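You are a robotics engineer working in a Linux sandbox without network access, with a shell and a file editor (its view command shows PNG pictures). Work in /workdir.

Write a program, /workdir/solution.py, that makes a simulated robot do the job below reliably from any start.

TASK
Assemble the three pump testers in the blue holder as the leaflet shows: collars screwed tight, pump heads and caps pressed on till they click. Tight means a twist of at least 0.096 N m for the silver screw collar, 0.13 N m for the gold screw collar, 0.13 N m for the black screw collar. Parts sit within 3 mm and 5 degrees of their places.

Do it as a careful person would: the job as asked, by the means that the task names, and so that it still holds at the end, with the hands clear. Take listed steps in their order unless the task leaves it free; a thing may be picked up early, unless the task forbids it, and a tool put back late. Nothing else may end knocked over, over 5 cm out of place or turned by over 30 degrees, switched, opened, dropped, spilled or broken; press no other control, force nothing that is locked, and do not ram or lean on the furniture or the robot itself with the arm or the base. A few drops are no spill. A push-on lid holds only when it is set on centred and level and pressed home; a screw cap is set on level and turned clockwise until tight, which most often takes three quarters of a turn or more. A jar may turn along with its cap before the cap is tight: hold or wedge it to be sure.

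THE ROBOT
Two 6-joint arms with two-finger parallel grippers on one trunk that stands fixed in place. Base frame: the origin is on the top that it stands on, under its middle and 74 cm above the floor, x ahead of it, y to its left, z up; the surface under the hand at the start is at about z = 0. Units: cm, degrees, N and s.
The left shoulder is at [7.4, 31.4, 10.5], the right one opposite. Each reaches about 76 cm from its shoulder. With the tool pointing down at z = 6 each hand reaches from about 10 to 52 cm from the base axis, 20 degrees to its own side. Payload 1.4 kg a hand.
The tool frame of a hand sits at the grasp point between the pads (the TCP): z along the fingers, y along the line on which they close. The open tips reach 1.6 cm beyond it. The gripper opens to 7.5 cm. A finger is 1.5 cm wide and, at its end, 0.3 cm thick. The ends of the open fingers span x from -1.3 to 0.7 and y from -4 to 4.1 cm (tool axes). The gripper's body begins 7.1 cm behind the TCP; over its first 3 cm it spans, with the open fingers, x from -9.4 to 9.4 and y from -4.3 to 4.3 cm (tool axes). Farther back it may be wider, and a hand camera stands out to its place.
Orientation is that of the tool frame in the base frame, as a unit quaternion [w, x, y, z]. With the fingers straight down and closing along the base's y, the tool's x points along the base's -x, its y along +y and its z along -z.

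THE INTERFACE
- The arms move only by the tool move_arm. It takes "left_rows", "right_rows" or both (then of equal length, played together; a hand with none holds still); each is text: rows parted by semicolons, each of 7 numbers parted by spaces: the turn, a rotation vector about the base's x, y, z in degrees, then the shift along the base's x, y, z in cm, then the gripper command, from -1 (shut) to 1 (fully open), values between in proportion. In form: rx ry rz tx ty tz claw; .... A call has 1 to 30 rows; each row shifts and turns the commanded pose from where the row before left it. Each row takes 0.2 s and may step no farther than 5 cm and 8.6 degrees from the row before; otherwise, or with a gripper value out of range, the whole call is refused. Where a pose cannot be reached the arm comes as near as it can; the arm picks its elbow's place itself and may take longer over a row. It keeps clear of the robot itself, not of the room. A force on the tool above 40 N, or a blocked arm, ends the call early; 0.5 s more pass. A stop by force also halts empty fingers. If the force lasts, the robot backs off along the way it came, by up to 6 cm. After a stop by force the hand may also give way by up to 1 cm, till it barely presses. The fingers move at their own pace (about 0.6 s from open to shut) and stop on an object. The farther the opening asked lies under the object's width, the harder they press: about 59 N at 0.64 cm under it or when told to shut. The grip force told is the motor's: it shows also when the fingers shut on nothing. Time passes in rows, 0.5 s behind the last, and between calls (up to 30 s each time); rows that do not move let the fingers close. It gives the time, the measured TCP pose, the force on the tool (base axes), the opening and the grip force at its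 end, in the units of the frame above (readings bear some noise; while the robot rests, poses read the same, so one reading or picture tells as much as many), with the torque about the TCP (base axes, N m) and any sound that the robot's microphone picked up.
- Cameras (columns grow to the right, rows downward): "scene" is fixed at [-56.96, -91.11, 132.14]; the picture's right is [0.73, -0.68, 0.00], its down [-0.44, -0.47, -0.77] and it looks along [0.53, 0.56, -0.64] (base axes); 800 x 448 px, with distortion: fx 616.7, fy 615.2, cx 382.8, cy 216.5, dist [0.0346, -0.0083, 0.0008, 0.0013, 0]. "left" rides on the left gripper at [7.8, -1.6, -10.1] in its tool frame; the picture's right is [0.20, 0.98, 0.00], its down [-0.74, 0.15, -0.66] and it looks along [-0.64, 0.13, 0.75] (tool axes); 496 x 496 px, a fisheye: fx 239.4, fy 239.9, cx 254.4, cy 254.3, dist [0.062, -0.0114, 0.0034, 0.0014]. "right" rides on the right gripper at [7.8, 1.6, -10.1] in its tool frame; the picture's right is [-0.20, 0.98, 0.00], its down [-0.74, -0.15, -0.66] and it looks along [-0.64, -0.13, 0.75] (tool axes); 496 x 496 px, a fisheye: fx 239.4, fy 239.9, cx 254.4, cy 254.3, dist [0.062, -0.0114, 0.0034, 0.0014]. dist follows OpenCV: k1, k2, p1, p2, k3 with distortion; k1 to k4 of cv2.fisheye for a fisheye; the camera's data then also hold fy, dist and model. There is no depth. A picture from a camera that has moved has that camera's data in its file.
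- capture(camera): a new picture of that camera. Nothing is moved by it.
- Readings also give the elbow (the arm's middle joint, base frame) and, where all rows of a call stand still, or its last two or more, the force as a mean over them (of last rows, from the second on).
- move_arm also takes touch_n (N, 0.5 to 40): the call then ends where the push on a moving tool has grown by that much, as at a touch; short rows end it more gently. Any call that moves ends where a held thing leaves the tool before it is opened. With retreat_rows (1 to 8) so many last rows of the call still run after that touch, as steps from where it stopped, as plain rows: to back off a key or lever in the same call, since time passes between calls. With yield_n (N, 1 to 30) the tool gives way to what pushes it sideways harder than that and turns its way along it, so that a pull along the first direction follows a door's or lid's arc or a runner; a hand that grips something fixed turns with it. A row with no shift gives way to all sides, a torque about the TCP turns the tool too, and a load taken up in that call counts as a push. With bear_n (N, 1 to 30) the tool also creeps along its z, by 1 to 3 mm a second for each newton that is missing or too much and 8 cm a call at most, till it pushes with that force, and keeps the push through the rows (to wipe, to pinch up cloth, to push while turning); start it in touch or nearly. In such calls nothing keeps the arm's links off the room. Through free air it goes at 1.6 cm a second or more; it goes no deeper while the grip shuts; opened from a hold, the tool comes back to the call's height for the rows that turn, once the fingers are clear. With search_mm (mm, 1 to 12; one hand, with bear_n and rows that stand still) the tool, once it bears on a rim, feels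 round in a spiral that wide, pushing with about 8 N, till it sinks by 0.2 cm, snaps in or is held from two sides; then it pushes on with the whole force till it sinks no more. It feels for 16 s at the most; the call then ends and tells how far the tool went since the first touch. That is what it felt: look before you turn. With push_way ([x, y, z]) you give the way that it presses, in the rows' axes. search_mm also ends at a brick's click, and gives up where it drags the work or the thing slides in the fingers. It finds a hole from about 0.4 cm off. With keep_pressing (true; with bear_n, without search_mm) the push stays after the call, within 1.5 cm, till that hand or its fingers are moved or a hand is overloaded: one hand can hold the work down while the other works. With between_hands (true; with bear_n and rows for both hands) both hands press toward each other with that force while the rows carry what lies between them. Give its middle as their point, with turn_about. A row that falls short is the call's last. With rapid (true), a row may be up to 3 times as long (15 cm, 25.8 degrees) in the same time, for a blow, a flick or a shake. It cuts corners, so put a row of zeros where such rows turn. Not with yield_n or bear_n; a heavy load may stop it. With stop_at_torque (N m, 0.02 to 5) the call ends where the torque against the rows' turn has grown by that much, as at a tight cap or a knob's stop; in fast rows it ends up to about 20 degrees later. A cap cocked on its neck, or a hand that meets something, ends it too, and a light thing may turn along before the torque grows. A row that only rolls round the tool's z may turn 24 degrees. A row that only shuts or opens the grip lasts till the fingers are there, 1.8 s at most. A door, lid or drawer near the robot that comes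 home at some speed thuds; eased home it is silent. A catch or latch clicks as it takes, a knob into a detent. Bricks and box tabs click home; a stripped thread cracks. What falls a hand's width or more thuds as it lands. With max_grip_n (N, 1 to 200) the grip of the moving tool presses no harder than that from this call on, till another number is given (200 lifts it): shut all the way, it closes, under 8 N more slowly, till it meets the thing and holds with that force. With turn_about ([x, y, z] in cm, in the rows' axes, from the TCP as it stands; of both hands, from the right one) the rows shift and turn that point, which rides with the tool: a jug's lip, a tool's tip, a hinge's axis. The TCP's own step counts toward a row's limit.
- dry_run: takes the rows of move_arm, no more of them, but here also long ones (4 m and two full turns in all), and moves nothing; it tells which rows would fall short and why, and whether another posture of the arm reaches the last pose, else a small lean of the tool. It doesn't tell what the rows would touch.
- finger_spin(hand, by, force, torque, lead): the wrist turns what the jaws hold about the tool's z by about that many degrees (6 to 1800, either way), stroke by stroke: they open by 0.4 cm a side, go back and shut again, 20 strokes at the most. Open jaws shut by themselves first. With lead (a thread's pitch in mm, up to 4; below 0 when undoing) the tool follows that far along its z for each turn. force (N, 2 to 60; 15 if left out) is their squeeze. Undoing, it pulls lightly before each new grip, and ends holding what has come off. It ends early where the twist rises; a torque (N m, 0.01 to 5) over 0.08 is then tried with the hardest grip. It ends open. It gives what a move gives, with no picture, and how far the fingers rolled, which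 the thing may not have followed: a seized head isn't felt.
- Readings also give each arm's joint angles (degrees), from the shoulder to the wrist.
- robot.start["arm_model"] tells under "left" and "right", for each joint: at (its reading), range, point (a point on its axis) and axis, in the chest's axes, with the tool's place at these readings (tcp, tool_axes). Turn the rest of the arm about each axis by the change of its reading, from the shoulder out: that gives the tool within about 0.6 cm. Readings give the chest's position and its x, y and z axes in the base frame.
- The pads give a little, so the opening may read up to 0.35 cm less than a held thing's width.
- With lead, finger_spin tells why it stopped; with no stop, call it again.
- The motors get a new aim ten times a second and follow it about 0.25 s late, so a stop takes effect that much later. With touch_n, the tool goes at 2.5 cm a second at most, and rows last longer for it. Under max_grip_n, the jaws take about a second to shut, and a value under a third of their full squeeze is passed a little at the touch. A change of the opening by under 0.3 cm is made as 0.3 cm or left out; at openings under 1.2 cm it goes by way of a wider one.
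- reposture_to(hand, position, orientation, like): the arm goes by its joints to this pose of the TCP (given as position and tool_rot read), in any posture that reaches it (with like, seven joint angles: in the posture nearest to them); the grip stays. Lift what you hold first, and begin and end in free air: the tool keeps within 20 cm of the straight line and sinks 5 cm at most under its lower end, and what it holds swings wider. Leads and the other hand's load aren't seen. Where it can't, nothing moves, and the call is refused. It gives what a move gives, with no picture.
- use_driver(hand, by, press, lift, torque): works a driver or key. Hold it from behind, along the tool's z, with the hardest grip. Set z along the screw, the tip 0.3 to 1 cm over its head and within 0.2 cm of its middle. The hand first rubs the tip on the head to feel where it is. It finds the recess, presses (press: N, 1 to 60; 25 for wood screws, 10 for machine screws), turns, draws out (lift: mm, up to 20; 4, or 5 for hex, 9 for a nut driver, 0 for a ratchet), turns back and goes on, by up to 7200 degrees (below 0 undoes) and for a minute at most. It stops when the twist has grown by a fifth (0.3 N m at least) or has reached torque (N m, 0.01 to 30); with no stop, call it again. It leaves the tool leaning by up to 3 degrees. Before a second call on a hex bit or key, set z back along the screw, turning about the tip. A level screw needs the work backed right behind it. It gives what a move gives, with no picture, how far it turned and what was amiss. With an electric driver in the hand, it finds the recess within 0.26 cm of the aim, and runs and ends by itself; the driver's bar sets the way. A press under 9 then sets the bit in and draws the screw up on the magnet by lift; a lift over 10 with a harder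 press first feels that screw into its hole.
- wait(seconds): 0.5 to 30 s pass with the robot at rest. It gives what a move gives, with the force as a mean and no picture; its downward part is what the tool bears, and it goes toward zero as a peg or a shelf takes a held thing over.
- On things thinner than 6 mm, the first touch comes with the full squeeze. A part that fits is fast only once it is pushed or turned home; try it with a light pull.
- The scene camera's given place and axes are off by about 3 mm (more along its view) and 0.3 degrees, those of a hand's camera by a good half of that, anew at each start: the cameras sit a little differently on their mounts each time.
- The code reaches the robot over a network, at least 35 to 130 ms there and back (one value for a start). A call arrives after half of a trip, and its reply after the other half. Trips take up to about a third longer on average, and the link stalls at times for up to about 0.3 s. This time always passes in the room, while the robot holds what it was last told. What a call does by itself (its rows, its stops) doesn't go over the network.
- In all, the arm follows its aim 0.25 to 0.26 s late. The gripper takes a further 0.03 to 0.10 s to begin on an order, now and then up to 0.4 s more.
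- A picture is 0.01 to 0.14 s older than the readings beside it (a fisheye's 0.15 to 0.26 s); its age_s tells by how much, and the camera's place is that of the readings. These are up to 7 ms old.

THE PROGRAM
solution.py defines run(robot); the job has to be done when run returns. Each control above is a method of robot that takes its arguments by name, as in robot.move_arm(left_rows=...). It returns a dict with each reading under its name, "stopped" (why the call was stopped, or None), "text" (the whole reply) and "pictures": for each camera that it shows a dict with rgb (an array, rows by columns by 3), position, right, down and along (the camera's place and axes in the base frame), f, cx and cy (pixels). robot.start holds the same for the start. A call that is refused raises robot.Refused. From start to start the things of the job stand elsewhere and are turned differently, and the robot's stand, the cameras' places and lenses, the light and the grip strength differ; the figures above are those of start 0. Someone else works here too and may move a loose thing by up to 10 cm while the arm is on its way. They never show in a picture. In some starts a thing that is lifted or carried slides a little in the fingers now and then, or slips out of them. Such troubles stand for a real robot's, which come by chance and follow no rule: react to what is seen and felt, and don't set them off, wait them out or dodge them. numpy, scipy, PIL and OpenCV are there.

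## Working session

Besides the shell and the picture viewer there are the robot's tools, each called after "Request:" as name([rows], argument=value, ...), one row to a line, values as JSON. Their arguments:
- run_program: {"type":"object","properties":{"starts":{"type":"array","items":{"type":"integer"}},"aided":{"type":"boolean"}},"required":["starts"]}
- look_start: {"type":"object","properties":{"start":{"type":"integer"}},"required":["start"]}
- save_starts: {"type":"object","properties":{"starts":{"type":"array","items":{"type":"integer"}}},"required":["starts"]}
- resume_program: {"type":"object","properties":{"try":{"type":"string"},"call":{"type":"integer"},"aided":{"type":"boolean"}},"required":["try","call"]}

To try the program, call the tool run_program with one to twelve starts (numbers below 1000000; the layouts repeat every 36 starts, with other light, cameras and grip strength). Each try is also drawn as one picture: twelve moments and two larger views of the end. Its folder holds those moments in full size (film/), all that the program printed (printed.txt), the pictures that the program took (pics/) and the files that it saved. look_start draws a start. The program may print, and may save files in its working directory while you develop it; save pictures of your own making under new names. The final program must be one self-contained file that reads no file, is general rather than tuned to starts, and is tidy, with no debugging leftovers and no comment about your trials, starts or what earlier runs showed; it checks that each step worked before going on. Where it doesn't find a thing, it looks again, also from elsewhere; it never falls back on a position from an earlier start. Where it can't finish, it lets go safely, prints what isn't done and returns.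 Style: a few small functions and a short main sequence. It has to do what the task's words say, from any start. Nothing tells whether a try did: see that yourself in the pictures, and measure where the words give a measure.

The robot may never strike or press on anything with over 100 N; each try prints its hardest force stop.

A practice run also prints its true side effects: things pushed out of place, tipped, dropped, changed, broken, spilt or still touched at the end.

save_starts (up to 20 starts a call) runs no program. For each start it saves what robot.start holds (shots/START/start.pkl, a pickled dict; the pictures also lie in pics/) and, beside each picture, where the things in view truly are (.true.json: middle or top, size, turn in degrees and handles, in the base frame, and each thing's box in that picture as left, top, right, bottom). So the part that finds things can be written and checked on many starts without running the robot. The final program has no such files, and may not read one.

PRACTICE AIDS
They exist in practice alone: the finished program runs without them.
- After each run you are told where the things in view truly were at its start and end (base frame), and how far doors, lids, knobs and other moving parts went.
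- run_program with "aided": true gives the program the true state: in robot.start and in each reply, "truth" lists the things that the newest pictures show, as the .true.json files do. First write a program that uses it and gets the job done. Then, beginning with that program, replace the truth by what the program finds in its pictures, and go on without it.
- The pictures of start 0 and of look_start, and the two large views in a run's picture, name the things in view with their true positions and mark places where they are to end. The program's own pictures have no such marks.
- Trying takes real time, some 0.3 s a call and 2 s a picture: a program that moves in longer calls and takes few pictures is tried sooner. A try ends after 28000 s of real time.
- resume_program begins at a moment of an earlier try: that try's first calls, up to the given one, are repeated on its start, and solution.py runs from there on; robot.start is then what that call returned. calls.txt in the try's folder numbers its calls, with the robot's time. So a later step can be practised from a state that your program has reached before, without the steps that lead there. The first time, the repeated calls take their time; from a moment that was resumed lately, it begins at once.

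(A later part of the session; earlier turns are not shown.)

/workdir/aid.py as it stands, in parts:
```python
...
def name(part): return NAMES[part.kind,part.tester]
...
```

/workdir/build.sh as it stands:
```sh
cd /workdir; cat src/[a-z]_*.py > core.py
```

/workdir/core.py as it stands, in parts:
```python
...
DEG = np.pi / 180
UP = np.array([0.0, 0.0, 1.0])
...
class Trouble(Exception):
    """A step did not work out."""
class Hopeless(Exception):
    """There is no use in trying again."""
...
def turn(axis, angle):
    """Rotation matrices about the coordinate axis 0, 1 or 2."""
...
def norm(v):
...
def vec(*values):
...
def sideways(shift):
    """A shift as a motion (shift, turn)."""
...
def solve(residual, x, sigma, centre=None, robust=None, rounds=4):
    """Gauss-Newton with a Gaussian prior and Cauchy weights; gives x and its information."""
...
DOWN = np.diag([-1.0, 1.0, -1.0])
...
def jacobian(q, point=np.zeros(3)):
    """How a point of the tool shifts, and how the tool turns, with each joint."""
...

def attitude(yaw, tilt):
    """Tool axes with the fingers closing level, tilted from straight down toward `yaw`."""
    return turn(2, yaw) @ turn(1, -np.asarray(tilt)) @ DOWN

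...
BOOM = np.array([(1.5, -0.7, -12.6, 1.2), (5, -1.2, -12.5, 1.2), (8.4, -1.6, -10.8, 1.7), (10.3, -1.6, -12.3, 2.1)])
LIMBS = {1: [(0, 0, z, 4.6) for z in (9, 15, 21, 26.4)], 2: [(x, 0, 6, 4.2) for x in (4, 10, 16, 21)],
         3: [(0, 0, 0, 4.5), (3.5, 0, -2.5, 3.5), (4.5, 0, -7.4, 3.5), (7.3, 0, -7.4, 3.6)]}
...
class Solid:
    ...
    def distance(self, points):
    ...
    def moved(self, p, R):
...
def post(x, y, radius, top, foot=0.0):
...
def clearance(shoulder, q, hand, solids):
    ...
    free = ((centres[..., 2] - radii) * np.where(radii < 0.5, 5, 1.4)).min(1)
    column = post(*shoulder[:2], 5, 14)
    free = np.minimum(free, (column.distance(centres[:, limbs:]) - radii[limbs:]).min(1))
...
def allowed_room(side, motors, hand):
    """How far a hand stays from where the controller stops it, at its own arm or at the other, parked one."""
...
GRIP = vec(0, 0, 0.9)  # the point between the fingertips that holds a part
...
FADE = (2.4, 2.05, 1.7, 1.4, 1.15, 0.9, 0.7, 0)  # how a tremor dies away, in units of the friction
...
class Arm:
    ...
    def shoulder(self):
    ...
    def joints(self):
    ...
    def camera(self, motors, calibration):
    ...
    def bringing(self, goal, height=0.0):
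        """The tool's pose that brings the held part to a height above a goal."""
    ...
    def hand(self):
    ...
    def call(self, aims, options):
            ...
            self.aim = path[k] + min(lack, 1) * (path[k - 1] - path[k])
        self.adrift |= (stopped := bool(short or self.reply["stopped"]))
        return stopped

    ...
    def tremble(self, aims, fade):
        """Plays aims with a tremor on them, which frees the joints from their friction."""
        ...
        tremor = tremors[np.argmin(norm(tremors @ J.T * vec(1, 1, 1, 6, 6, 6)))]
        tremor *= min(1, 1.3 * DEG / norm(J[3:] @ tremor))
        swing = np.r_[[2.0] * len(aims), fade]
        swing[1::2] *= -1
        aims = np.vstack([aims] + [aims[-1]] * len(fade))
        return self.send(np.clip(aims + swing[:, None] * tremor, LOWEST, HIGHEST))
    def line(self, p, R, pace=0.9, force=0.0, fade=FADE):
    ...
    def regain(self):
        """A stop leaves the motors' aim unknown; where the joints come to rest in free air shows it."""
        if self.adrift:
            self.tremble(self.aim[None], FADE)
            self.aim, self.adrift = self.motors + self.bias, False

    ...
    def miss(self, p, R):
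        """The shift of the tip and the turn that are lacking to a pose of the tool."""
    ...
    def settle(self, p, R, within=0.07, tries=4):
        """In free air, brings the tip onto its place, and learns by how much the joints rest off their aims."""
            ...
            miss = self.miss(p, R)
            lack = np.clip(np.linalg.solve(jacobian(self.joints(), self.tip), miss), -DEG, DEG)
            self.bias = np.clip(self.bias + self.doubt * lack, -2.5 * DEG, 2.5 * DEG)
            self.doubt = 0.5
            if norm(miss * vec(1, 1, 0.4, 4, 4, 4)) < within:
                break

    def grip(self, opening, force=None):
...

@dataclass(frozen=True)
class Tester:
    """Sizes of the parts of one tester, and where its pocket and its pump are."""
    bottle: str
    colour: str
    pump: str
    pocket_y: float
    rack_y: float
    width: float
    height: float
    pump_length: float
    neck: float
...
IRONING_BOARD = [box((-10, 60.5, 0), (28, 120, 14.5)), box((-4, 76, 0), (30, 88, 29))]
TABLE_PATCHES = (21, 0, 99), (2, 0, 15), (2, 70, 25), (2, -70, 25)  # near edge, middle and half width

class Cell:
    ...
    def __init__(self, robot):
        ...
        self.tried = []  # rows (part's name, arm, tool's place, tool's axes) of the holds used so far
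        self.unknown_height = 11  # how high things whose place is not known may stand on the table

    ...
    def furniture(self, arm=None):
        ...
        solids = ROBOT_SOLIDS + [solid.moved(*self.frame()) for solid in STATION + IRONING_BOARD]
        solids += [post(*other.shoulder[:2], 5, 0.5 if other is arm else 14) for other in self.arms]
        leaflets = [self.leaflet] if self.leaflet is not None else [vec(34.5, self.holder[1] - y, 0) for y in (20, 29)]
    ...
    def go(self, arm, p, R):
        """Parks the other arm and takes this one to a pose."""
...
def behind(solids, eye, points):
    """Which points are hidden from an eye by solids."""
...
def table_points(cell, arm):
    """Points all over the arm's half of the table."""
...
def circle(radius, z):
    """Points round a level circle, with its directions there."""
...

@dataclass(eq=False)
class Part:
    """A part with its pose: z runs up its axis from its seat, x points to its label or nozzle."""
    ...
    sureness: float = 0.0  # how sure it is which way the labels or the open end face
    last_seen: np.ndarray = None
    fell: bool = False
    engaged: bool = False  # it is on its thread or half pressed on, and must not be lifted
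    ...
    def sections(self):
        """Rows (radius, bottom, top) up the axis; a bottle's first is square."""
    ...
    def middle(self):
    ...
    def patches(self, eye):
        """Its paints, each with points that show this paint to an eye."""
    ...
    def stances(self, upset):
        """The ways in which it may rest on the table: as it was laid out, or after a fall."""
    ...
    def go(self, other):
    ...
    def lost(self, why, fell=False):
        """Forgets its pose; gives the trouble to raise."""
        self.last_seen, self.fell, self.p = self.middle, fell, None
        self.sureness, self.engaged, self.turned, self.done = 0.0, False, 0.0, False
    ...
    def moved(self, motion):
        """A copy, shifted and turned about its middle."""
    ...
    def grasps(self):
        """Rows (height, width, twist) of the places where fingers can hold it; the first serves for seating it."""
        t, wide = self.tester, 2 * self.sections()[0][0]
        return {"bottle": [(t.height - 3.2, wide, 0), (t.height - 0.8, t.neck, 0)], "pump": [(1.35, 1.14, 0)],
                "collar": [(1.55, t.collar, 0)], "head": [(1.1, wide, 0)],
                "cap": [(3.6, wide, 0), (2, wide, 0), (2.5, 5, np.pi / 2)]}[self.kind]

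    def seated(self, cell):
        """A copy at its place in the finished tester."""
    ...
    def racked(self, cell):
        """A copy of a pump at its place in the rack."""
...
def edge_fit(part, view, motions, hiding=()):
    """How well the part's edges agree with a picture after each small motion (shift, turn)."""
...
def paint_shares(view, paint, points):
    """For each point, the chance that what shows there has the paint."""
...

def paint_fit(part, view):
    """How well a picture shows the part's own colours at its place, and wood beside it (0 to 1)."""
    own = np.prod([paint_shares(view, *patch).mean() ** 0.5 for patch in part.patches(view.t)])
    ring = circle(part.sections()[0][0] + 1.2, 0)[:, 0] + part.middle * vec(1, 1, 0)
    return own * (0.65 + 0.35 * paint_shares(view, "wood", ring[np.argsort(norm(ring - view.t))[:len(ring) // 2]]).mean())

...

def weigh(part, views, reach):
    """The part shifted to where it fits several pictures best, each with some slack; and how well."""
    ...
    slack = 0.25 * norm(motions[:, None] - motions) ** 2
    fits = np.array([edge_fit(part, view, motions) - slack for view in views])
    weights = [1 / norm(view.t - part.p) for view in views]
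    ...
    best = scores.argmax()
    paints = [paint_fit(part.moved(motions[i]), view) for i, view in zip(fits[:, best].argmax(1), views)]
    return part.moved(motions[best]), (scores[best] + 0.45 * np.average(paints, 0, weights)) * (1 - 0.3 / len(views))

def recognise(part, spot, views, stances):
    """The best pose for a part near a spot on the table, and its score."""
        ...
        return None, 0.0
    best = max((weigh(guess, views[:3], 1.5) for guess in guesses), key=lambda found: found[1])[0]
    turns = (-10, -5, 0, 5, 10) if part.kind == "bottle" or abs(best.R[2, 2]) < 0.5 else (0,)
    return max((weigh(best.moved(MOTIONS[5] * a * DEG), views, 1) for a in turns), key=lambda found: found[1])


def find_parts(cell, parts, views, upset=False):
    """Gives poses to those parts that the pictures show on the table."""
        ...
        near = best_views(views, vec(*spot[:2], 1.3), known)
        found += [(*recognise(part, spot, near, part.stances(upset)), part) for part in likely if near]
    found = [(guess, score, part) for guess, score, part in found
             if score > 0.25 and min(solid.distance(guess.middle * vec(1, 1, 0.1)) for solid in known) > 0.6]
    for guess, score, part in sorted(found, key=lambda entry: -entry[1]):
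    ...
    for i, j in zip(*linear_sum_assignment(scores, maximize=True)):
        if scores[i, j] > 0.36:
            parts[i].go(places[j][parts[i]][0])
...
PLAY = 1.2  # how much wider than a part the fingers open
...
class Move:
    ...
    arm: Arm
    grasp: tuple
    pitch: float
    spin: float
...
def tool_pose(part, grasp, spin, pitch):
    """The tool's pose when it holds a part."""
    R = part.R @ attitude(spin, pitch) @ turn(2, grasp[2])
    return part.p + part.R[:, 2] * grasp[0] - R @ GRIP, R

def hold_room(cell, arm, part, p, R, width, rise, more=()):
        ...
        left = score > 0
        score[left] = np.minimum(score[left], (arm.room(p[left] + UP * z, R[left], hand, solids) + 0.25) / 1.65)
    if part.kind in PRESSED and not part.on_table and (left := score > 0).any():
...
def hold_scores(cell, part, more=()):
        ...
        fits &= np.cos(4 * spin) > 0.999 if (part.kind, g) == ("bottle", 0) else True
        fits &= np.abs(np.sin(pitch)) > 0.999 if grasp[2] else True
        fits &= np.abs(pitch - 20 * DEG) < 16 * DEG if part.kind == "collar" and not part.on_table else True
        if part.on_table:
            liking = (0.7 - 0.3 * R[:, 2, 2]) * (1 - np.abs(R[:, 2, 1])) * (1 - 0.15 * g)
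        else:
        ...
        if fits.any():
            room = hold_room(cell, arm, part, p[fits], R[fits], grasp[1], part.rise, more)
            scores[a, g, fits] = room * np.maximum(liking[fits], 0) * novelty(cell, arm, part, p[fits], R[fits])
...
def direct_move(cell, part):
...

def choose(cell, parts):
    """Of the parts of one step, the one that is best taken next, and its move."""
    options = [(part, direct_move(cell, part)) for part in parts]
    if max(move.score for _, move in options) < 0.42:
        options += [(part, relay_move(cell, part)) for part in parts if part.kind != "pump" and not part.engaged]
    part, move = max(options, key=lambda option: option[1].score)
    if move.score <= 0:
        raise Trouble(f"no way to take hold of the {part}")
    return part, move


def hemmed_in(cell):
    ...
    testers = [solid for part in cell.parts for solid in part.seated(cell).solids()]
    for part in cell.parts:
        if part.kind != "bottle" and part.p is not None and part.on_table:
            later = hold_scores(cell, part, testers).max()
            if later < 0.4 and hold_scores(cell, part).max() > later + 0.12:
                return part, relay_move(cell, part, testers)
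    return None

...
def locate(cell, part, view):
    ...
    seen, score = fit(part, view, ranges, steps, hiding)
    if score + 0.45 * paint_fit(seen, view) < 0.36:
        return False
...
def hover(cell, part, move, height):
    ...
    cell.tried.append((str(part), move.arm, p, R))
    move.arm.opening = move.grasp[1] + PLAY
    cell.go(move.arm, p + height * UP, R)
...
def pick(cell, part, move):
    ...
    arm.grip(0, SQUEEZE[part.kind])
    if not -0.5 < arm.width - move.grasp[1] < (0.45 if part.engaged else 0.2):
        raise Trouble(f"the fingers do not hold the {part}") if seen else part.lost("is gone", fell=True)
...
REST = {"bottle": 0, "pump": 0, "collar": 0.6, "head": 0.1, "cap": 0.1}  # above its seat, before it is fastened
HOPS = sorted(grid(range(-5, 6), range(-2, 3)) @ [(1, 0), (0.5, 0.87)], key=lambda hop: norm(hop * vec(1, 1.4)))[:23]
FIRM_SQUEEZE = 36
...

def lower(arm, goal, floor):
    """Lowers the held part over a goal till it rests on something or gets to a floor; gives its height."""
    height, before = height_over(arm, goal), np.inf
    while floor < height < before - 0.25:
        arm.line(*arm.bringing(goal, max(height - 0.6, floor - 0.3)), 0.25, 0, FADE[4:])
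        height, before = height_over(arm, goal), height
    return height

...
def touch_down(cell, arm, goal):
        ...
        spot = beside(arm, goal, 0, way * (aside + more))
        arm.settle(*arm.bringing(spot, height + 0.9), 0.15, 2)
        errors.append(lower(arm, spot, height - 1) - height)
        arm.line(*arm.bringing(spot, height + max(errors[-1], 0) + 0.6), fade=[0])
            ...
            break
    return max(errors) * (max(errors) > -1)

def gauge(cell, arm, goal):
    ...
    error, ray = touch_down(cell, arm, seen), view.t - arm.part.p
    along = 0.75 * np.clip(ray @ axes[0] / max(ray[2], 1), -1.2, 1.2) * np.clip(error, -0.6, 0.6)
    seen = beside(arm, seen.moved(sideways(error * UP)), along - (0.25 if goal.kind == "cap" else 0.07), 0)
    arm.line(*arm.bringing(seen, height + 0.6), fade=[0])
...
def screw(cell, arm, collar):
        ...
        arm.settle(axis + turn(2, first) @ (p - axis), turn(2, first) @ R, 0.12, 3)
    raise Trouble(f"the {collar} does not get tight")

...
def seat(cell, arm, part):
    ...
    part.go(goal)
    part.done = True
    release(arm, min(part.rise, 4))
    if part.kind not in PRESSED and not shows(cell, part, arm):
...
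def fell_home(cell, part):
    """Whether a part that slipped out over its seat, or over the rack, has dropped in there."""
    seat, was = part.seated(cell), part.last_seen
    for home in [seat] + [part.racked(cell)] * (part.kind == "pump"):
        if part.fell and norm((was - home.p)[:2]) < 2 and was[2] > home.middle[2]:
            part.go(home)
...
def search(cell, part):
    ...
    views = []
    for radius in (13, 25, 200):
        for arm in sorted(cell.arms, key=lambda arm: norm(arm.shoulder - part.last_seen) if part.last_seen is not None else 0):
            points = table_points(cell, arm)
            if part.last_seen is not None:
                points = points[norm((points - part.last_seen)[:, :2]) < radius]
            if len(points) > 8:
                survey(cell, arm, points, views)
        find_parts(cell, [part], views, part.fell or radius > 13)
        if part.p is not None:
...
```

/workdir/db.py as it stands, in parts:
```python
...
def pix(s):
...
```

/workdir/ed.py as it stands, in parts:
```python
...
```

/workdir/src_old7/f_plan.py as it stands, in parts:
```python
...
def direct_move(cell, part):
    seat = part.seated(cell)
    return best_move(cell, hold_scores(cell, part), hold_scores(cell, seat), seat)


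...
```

```bash
cd /workdir && cat > pa1.py <<'EOF'
from ed import *
# column
sub(A,"column = post(*shoulder[:2], 5, 14)","column = post(*shoulder[:2], COLUMN, 14)")
sub(A,"LIMBS = {1:","COLUMN = 4.4  # radius of an arm's foot\nLIMBS = {1:")
sub(C,"post(*other.shoulder[:2], 5, 0.5 if","post(*other.shoulder[:2], COLUMN, 0.5 if")
sub(A,'''def attitude(yaw, tilt):
    """Tool axes with the fingers closing level, tilted from straight down toward `yaw`."""
    return turn(2, yaw) @ turn(1, -np.asarray(tilt)) @ DOWN''','''def attitude(yaw, tilt, roll=0.0):
    """Tool axes tilted from straight down toward `yaw`; the fingers close level but for the roll."""
    return turn(2, yaw) @ turn(0, roll) @ turn(1, -np.asarray(tilt)) @ DOWN''')
# grasps
sub(D,'''        """Rows (height, width, twist) of the places where fingers can hold it; the first serves for seating it."""
        t, wide = self.tester, 2 * self.sections()[0][0]
        return {"bottle": [(t.height - 3.2, wide, 0), (t.height - 0.8, t.neck, 0)], "pump": [(1.35, 1.14, 0)],
                "collar": [(1.55, t.collar, 0)], "head": [(1.1, wide, 0)],
                "cap": [(3.6, wide, 0), (2, wide, 0), (2.5, 5, np.pi / 2)]}[self.kind]''','''        """The ways in which fingers can hold it; the first serves for seating it."""
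        t, wide, rolls = self.tester, 2 * self.sections()[0][0], (-13 * DEG, 13 * DEG)
        return {"bottle": [Grasp(t.height - 3.2, wide), Grasp(t.height - 0.8, t.neck)], "pump": [Grasp(1.35, 1.14)],
                "collar": [Grasp(1.55, t.collar)] + [Grasp(1.7, t.collar, roll=roll) for roll in rolls],
                "head": [Grasp(1.1, wide)] + [Grasp(1.45, wide, roll=roll) for roll in rolls],
                "cap": [Grasp(3.6, wide), Grasp(2, wide), Grasp(2.5, 5, twist=np.pi / 2)]}[self.kind]''')
sub(D,'''@dataclass(eq=False)
class Part:''','''@dataclass(frozen=True)
class Grasp:
    """Where on a part's axis the fingers close and on what width; a twist makes them close along that axis."""
    height: float
    width: float
    twist: float = 0.0
    roll: float = 0.0


@dataclass(eq=False)
class Part:''')
sub(F,"    grasp: tuple\n","    grasp: Grasp\n")
sub(F,'''    R = part.R @ attitude(spin, pitch) @ turn(2, grasp[2])
    return part.p + part.R[:, 2] * grasp[0] - R @ GRIP, R''','''    R = part.R @ attitude(spin, pitch, grasp.roll) @ turn(2, grasp.twist)
    return part.p + part.R[:, 2] * grasp.height - R @ GRIP, R''')
sub(F,"if grasp[2] else True","if grasp.twist else True\n        fits &= abs(part.R[2, 2]) > 0.5 or not grasp.roll")
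sub(F,"R[fits], grasp[1], part.rise","R[fits], grasp.width, part.rise")
sub(F,"(1 - 0.15 * g)","(1 - 0.15 * min(g, 1) - 0.1 * grasp.twist)")
sub(G,"move.grasp[1] + PLAY","move.grasp.width + PLAY")
sub(G,"arm.width - move.grasp[1] < (0.45 if part.engaged else 0.2)","arm.width - move.grasp.width < (0.45 if part.engaged or move.grasp.roll else 0.2)")
# aim keeping
sub(B,'''        self.adrift |= (stopped := bool(short or self.reply["stopped"]))
        return stopped''','''        stopped = bool(short or self.reply["stopped"])
        self.adrift |= stopped or allowed_room(self.side, path, self.hand()).min() < 0.2
        return stopped''')
sub(B,'''        tremor *= min(1, 1.3 * DEG / norm(J[3:] @ tremor))
''','''        tremor *= min(1, 1.3 * DEG / norm(J[3:] @ tremor))
        room = allowed_room(self.side, aims[-1] + FADE[0] * np.outer((0, 1, -1), tremor), self.hand())
        tremor *= np.clip(room[0] / max(room[0] - room.min(), 0.01), 0.25, 1)
''')
sub(B,'''        """A stop leaves the motors' aim unknown; where the joints come to rest in free air shows it."""
        if self.adrift:
            self.tremble(self.aim[None], FADE)
            self.aim, self.adrift = self.motors + self.bias, False''','''        """Stops and the controller's limits leave the motors' aim unknown; at rest in free air, the joints show it."""
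        if self.adrift:
            self.tremble(self.aim[None], FADE)
            self.aim, self.bias, self.doubt, self.adrift = self.motors, np.zeros(6), 1.0, False''')
sub(B,'''            lack = np.clip(np.linalg.solve(jacobian(self.joints(), self.tip), miss), -DEG, DEG)
            self.bias = np.clip(self.bias + self.doubt * lack, -2.5 * DEG, 2.5 * DEG)
            self.doubt = 0.5
            if norm(miss * vec(1, 1, 0.4, 4, 4, 4)) < within:
                break
''','''            bias = self.bias + self.doubt * np.clip(np.linalg.solve(jacobian(self.joints(), self.tip), miss), -DEG, DEG)
            self.bias, self.doubt = np.clip(bias, -DEG, DEG), 0.5
            self.aim = self.aim + self.bias - bias  # more than that means that the aim is not where it was thought
            if norm(miss * vec(1, 1, 0.4, 4, 4, 4)) < within:
                break
        self.adrift |= norm(self.miss(p, R)[:3]) > 0.5
''')
# lowering
sub(G,'''def lower(arm, goal, floor):
    """Lowers the held part over a goal till it rests on something or gets to a floor; gives its height."""
    height, before = height_over(arm, goal), np.inf
    while floor < height < before - 0.25:
        arm.line(*arm.bringing(goal, max(height - 0.6, floor - 0.3)), 0.25, 0, FADE[4:])
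        height, before = height_over(arm, goal), height
    return height''','''def lower(arm, goal, floor, steps=(0.6,)):
    """Lowers the held part over a goal till it rests on something or gets to a floor; gives its height."""
    for step in steps:
        height, before = height_over(arm, goal), np.inf
        while floor < height < before - 0.25:
            arm.line(*arm.bringing(goal, max(height - step, floor - step / 2)), 0.25, 0, FADE[4:])
            height, before = height_over(arm, goal), height
    return height''')
sub(G,'''        arm.settle(*arm.bringing(spot, height + 0.9), 0.15, 2)
        errors.append(lower(arm, spot, height - 1) - height)''','''        arm.settle(*arm.bringing(spot, height + 0.9), 0.15, 3)
        errors.append(lower(arm, spot, height - 1, (0.6, 1)) - height)''')
sub(G,"return max(errors) * (max(errors) > -1)","return max(errors) * (abs(max(errors)) < 1)")
sub(G,"along = 0.75 * np.clip(ray @ axes[0] / max(ray[2], 1), -1.2, 1.2)","along = 0.75 * np.clip(ray @ axes[0] / max(ray[2], 1), -0.8, 0.8)")
sub(G,'along - (0.25 if goal.kind == "cap" else 0.07), 0)','along - OVERHANG[goal.kind], 0)')
sub(G,"HOPS = sorted(",'OVERHANG = {"bottle": 0.14, "collar": 0, "head": 0.07, "cap": 0.25}  # toward the camera, beyond where it seems to be\nHOPS = sorted(')
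# engaged re-pick
sub(H,'''    for part in cell.parts:
        if part.p is None and not fell_home(cell, part):
            search(cell, part)
''','''    for part in cell.parts:
        if part.p is None and not fell_home(cell, part):
            search(cell, part)
        if part.engaged and not part.done:
            part.go(part.seated(cell).moved(sideways(REST[part.kind] / 2 * UP)))
''')
sub(G,'''    raise Trouble(f"the {collar} does not get tight")''','''    collar.turned = 0.0
    raise Trouble(f"the {collar} does not get tight")''')
EOF
python pa1.py && sh build.sh && grep -n "grasp\[" core.py; sed -i 's/wrap(core,.lower.,lambda c,r,arm,goal,floor:/wrap(core,"lower",lambda c,r,arm,goal,floor,*a:/' tr.py; grep -n '"lower"' tr.py | cut -c1-100
```

```text
99:wrap(core,"lower",lambda c,r,arm,goal,floor,*a:P(f'   lower {c} -> {r:.2f} at {off_of(arm,goal)} 
```

```bash
cd /workdir && cat > pa2.py <<'EOF'
from ed import *
sub(C,'''        self.unknown_height = 11''','''        self.leeway = 0.25  # by how much a hold may come closer to things than their rough shapes allow
        self.unknown_height = 11''')
sub(F,"hand, solids) + 0.25) / 1.65)","hand, solids) + cell.leeway) / 1.65)")
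sub(F,'''def choose(cell, parts):
    """Of the parts of one step, the one that is best taken next, and its move."""
    options = [(part, direct_move(cell, part)) for part in parts]
    if max(move.score for _, move in options) < 0.42:
        options += [(part, relay_move(cell, part)) for part in parts if part.kind != "pump" and not part.engaged]
    part, move = max(options, key=lambda option: option[1].score)
    if move.score <= 0:
        raise Trouble(f"no way to take hold of the {part}")
    return part, move
''','''def making_room(cell, part):
    """The moves that take a loose neighbour out of the way to a part, each with that neighbour."""
    before, keep_free = hold_scores(cell, part).max(), [post(*part.middle[:2], 12, 5)]
    for other in cell.parts:
        if other is not part and other.p is not None and other.on_table and norm(other.middle - part.middle) < 22:
            p, other.p = other.p, None
            after = hold_scores(cell, part).max()
            other.p = p
            if after > 1.5 * before + 0.1:
                move = relay_move(cell, other, keep_free)
                move.score = min(move.score, 0.5 * after)
                yield other, move


def choose(cell, parts):
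    """The part that is best taken next to get on with the parts of one step, and its move."""
    options = [(part, direct_move(cell, part)) for part in parts]
    if max(move.score for _, move in options) < 0.42:
        options += [(part, relay_move(cell, part)) for part in parts if part.kind != "pump" and not part.engaged]
    if max(move.score for _, move in options) < 0.12:
        options += [option for part in parts for option in making_room(cell, part)]
    part, move = max(options, key=lambda option: option[1].score)
    if move.score < 0.02 and cell.leeway < 0.8:
        cell.leeway += 0.2
        return choose(cell, parts)
    if move.score <= 0:
        raise Hopeless(f"there is no way to take hold of the {part}")
    return part, move
''')
sub(G,'''    part.done = True
''','''    part.done, cell.leeway = True, LEEWAY
''')
sub(C,"self.leeway = 0.25  # by how much a hold may come closer to things than their rough shapes allow","self.leeway = LEEWAY")
sub(C,"TABLE_PATCHES =","LEEWAY = 0.25  # by how much a hold may come closer to things than their rough shapes allow\nTABLE_PATCHES =")
# hidden parts
sub(E,'''def paint_fit(part, view):
    """How well a picture shows the part's own colours at its place, and wood beside it (0 to 1)."""
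    own = np.prod([paint_shares(view, *patch).mean() ** 0.5 for patch in part.patches(view.t)])
    ring = circle(part.sections()[0][0] + 1.2, 0)[:, 0] + part.middle * vec(1, 1, 0)
    return own * (0.65 + 0.35 * paint_shares(view, "wood", ring[np.argsort(norm(ring - view.t))[:len(ring) // 2]]).mean())''','''def paint_fit(part, view, hiding=()):
    """How well a picture shows the part's own colours at its place, and wood beside it (0 to 1)."""

    def share(paint, points):
        points = points[~behind(hiding, view.t, points)]
        return paint_shares(view, paint, points).mean() if len(points) else 0.4

    ring = circle(part.sections()[0][0] + 1.2, 0)[:, 0] + part.middle * vec(1, 1, 0)
    beside_it = share("wood", ring[np.argsort(norm(ring - view.t))[:len(ring) // 2]])
    return np.prod([share(*patch) ** 0.5 for patch in part.patches(view.t)]) * (0.65 + 0.35 * beside_it)''')
sub(E,"def weigh(part, views, reach):","def weigh(part, views, reach, hiding):")
sub(E,"edge_fit(part, view, motions) - slack","edge_fit(part, view, motions, hiding) - slack")
sub(E,"paint_fit(part.moved(motions[i]), view) for","paint_fit(part.moved(motions[i]), view, hiding) for")
sub(E,"def recognise(part, spot, views, stances):","def recognise(part, spot, views, stances, hiding):")
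sub(E,"weigh(guess, views[:3], 1.5)","weigh(guess, views[:3], 1.5, hiding)")
sub(E,"views, 1) for a in turns)","views, 1, hiding) for a in turns)")
sub(E,'''        found += [(*recognise(part, spot, near, part.stances(upset)), part) for part in likely if near]''','''        hiding = [solid for solid in known if solid.distance(spot + UP) < 4]
        found += [(*recognise(part, spot, near, part.stances(upset), hiding), part) for part in likely if near]''')
sub(E,"def find_parts(cell, parts, views, upset=False):","def find_parts(cell, parts, views, upset=False, enough=0.36):")
sub(E,"if scores[i, j] > 0.36:","if scores[i, j] > enough:")
sub(G,"if score + 0.45 * paint_fit(seen, view) < 0.36:","if score + 0.45 * paint_fit(seen, view, hiding if part.on_table else ()) < 0.36:")
sub(H,'''    for radius in (13, 25, 200):''','''    for radius, enough in (13, 0.36), (25, 0.36), (200, 0.36), (200, 0.27):''')
sub(H,"part.fell or radius > 13)","part.fell or radius > 13, enough)")
EOF
python pa2.py && sh build.sh && cat > q5.py <<'EOF'
"""regression of find_parts on recorded explorations"""
import db,sys,time,importlib.util
from db import *
import core
np.set_printoptions(precision=2,suppress=True,linewidth=200)
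for run in sys.argv[1:]:
    S=db.load(run); n=[k for k,s in enumerate(S) if s['caller'] in('approach',)]; n=n[0] if n else len(S)-1
    ex=[s for s in S[:n] if s['caller'] in('calibrate_arm','survey')]
    cell=S[n]['cell']; views=[]
    for s in ex:
        v=db.pix(s); v.arm=cell.arms[s['arm']=='right']; v.R,v.t=v.arm.camera(v.motors,v.arm.calibration); views.append(v)
    if '41' in run: views=views[:25]
    parts=[p for p in cell.parts if p.kind!='pump']
    for p in parts: p.p=None
    rec={}
    ls=core.linear_sum_assignment
    def spy(s,maximize): rec['s']=s; rec['a']=ls(s,maximize=True); return rec['a']
    core.linear_sum_assignment=spy
    t=time.time(); core.find_parts(cell,parts,views); core.linear_sum_assignment=ls
    s=rec['s']; rest=np.delete(s,rec['a'][1],1)
    out=[]
    for i,j in zip(*rec['a']):
        p=parts[i]; x=S[n]['truth'].get(aid.name(p)); e=-1 if p.p is None or not x else core.norm(np.array(x['centre'])-S[n]['off']-p.middle)
        out.append(f'{s[i,j]:.2f}/{rest[i].max() if rest.size else 0:.2f}'+(f'({p} ERR {e:.1f})' if not 0<=e<0.9 else ''))
    print(run,len(views),f'{time.time()-t:.0f}s',*out,flush=True)
EOF
(python q5.py 032_start41 032_start42 032_start44 032_start46 032_start47 > o1.txt 2>&1 &) ; python q5.py 032_start49 032_start55 032_start62 032_start67; sleep 30; cat o1.txt
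```

```text
032_start49 29 27s 0.72/0.00 0.54/0.00 0.74/0.00 0.57/0.00 0.75/0.00 0.83/0.28 0.66/0.36 0.89/0.00 0.69/0.00 0.67/0.36 0.64/0.26 0.73/0.00
032_start55 28 30s 0.74/0.00 0.61/0.00 0.85/0.00 0.53/0.00 0.85/0.00 0.79/0.30 0.56/0.36 0.83/0.00 0.77/0.42 0.68/0.32 0.74/0.31 0.89/0.34
032_start62 28 27s 0.72/0.00 0.60/0.00 0.82/0.00 0.72/0.00 0.81/0.00 0.53/0.31 0.69/0.36 0.91/0.00 0.87/0.00 0.68/0.27 0.87/0.00 0.80/0.31
032_start67 29 26s 0.68/0.00 0.59/0.00 0.75/0.00 0.68/0.00 0.76/0.00 0.58/0.34 0.68/0.00 0.74/0.00 0.87/0.00 0.70/0.33 0.66/0.27 0.76/0.29
032_start41 25 29s 0.72/0.00 0.53/0.00 0.70/0.00 0.51/0.00 0.66/0.00 0.75/0.00 0.59/0.37 0.80/0.00 0.84/0.30 0.73/0.30 0.67/0.33 0.56/0.00
032_start42 29 30s 0.67/0.00 0.59/0.00 0.78/0.00 0.53/0.27 0.76/0.00 0.74/0.27 0.53/0.27 0.88/0.00 0.75/0.00 0.64/0.35 0.74/0.00 0.77/0.00
032_start44 28 28s 0.70/0.00 0.62/0.00 0.80/0.00 0.68/0.00 0.71/0.00 0.77/0.00 0.66/0.00 0.83/0.00 0.84/0.00 0.70/0.00 0.78/0.00 0.76/0.00
032_start46 28 27s 0.69/0.00 0.57/0.28(foundation bottle ERR 1.0) 0.80/0.00 0.68/0.00 0.78/0.00 0.84/0.27 0.70/0.00 0.70/0.00 0.85/0.26 0.71/0.38 0.68/0.26 0.83/0.26
```

```bash
cd /workdir && cat > pa3.py <<'EOF'
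from ed import *
sub(D,"    last_seen: np.ndarray = None\n","    missed: tuple = ()  # the places at which it has gone missing, the latest first\n")
sub(D,"self.last_seen, self.fell, self.p = self.middle, fell, None","self.missed, self.fell, self.p = (self.middle, *self.missed), fell, None")
sub(H,"seat, was = part.seated(cell), part.last_seen\n    for home in [seat] + [part.racked(cell)] * (part.kind == \"pump\"):\n        if part.fell and norm((was - home.p)[:2]) < 2 and was[2] > home.middle[2]:",
"seat = part.seated(cell)\n    for home in [seat] + [part.racked(cell)] * (part.kind == \"pump\"):\n        if part.fell and norm((part.missed[0] - home.p)[:2]) < 2 and part.missed[0][2] > home.middle[2]:")
sub(H,'''        for arm in sorted(cell.arms, key=lambda arm: norm(arm.shoulder - part.last_seen) if part.last_seen is not None else 0):
            points = table_points(cell, arm)
            if part.last_seen is not None:
                points = points[norm((points - part.last_seen)[:, :2]) < radius]
''','''        for arm in sorted(cell.arms, key=lambda arm: arm.is_parked):
            points = table_points(cell, arm)
            if part.missed:
                points = points[norm((points - part.missed[0])[:, :2]) < radius]
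''')
sub(E,'''    found = [(guess, score, part) for guess, score, part in found
             if score''','''    found = [(guess, score * 0.75 ** sum(norm(guess.middle - place) < 1.5 for place in part.missed), part)
             for guess, score, part in found if score''')
EOF
python pa3.py && sh build.sh && grep -n last_seen core.py; (python m1.py 6 8 10 > o1.txt 2>&1 &); python m1.py 26 31; sleep 60; cat o1.txt
```

```text
26
    78s
    serum head left 0.44 at [11.4 23.7  0.8]
    foundation cap left 0.59 at [20.3 20.6  1.6] -> [24.5 47.5  1.6]
    serum cap left 0.49 at [19.5 30.7  1.4] -> [17.5 61.7  1.4]
31
    81s
    cleanser head E left 0.27 at [12.9 26.7  0.8] -> [20.  51.3  0.8]
6
    86s
    foundation bottle left 0.31 at [ 15.7 -29.5   4.6] -> [21.7 46.9  4.6]
    serum cap left 0.52 at [16.6  0.3  1.4] -> [19.7 52.2  1.4]
    cleanser cap left 0.17 at [33.   7.8  1.7] -> [ 20.6 -16.6   1.7]
8
    28s
10
    76s
    serum cap left 0.59 at [18.5 36.5  1.4] -> [18.2 44.1  1.4]
    cleanser cap right 0.26 at [24.   6.2  1.7] -> [ 32.1 -23.7   1.7]
```

```bash
cd /workdir && sh build.sh && python -c "import core; print('ok')" && cat solution.py && cmp solution.py dev_solution.py; grep -n "missed" core.py | cut -c1-170; pgrep -af "python m1" ; free -g | head -2
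```

```text
ok
import sys;sys.path.insert(0,'/workdir')
import core,tr
run=tr.guard(core.run)
1002:    missed: tuple = ()  # the places at which it has gone missing, the latest first
1095:        self.missed, self.fell, self.p = (self.middle, *self.missed), fell, None
1369:    found = [(guess, score * 0.75 ** sum(norm(guess.middle - place) < 1.5 for place in part.missed), part)
1914:        if part.fell and norm((part.missed[0] - home.p)[:2]) < 2 and part.missed[0][2] > home.middle[2]:
1930:            if part.missed:
1931:                points = points[norm((points - part.missed[0])[:, :2]) < radius]
               total        used        free      shared  buff/cache   available
Mem:               3           0           3           0           0           3
```

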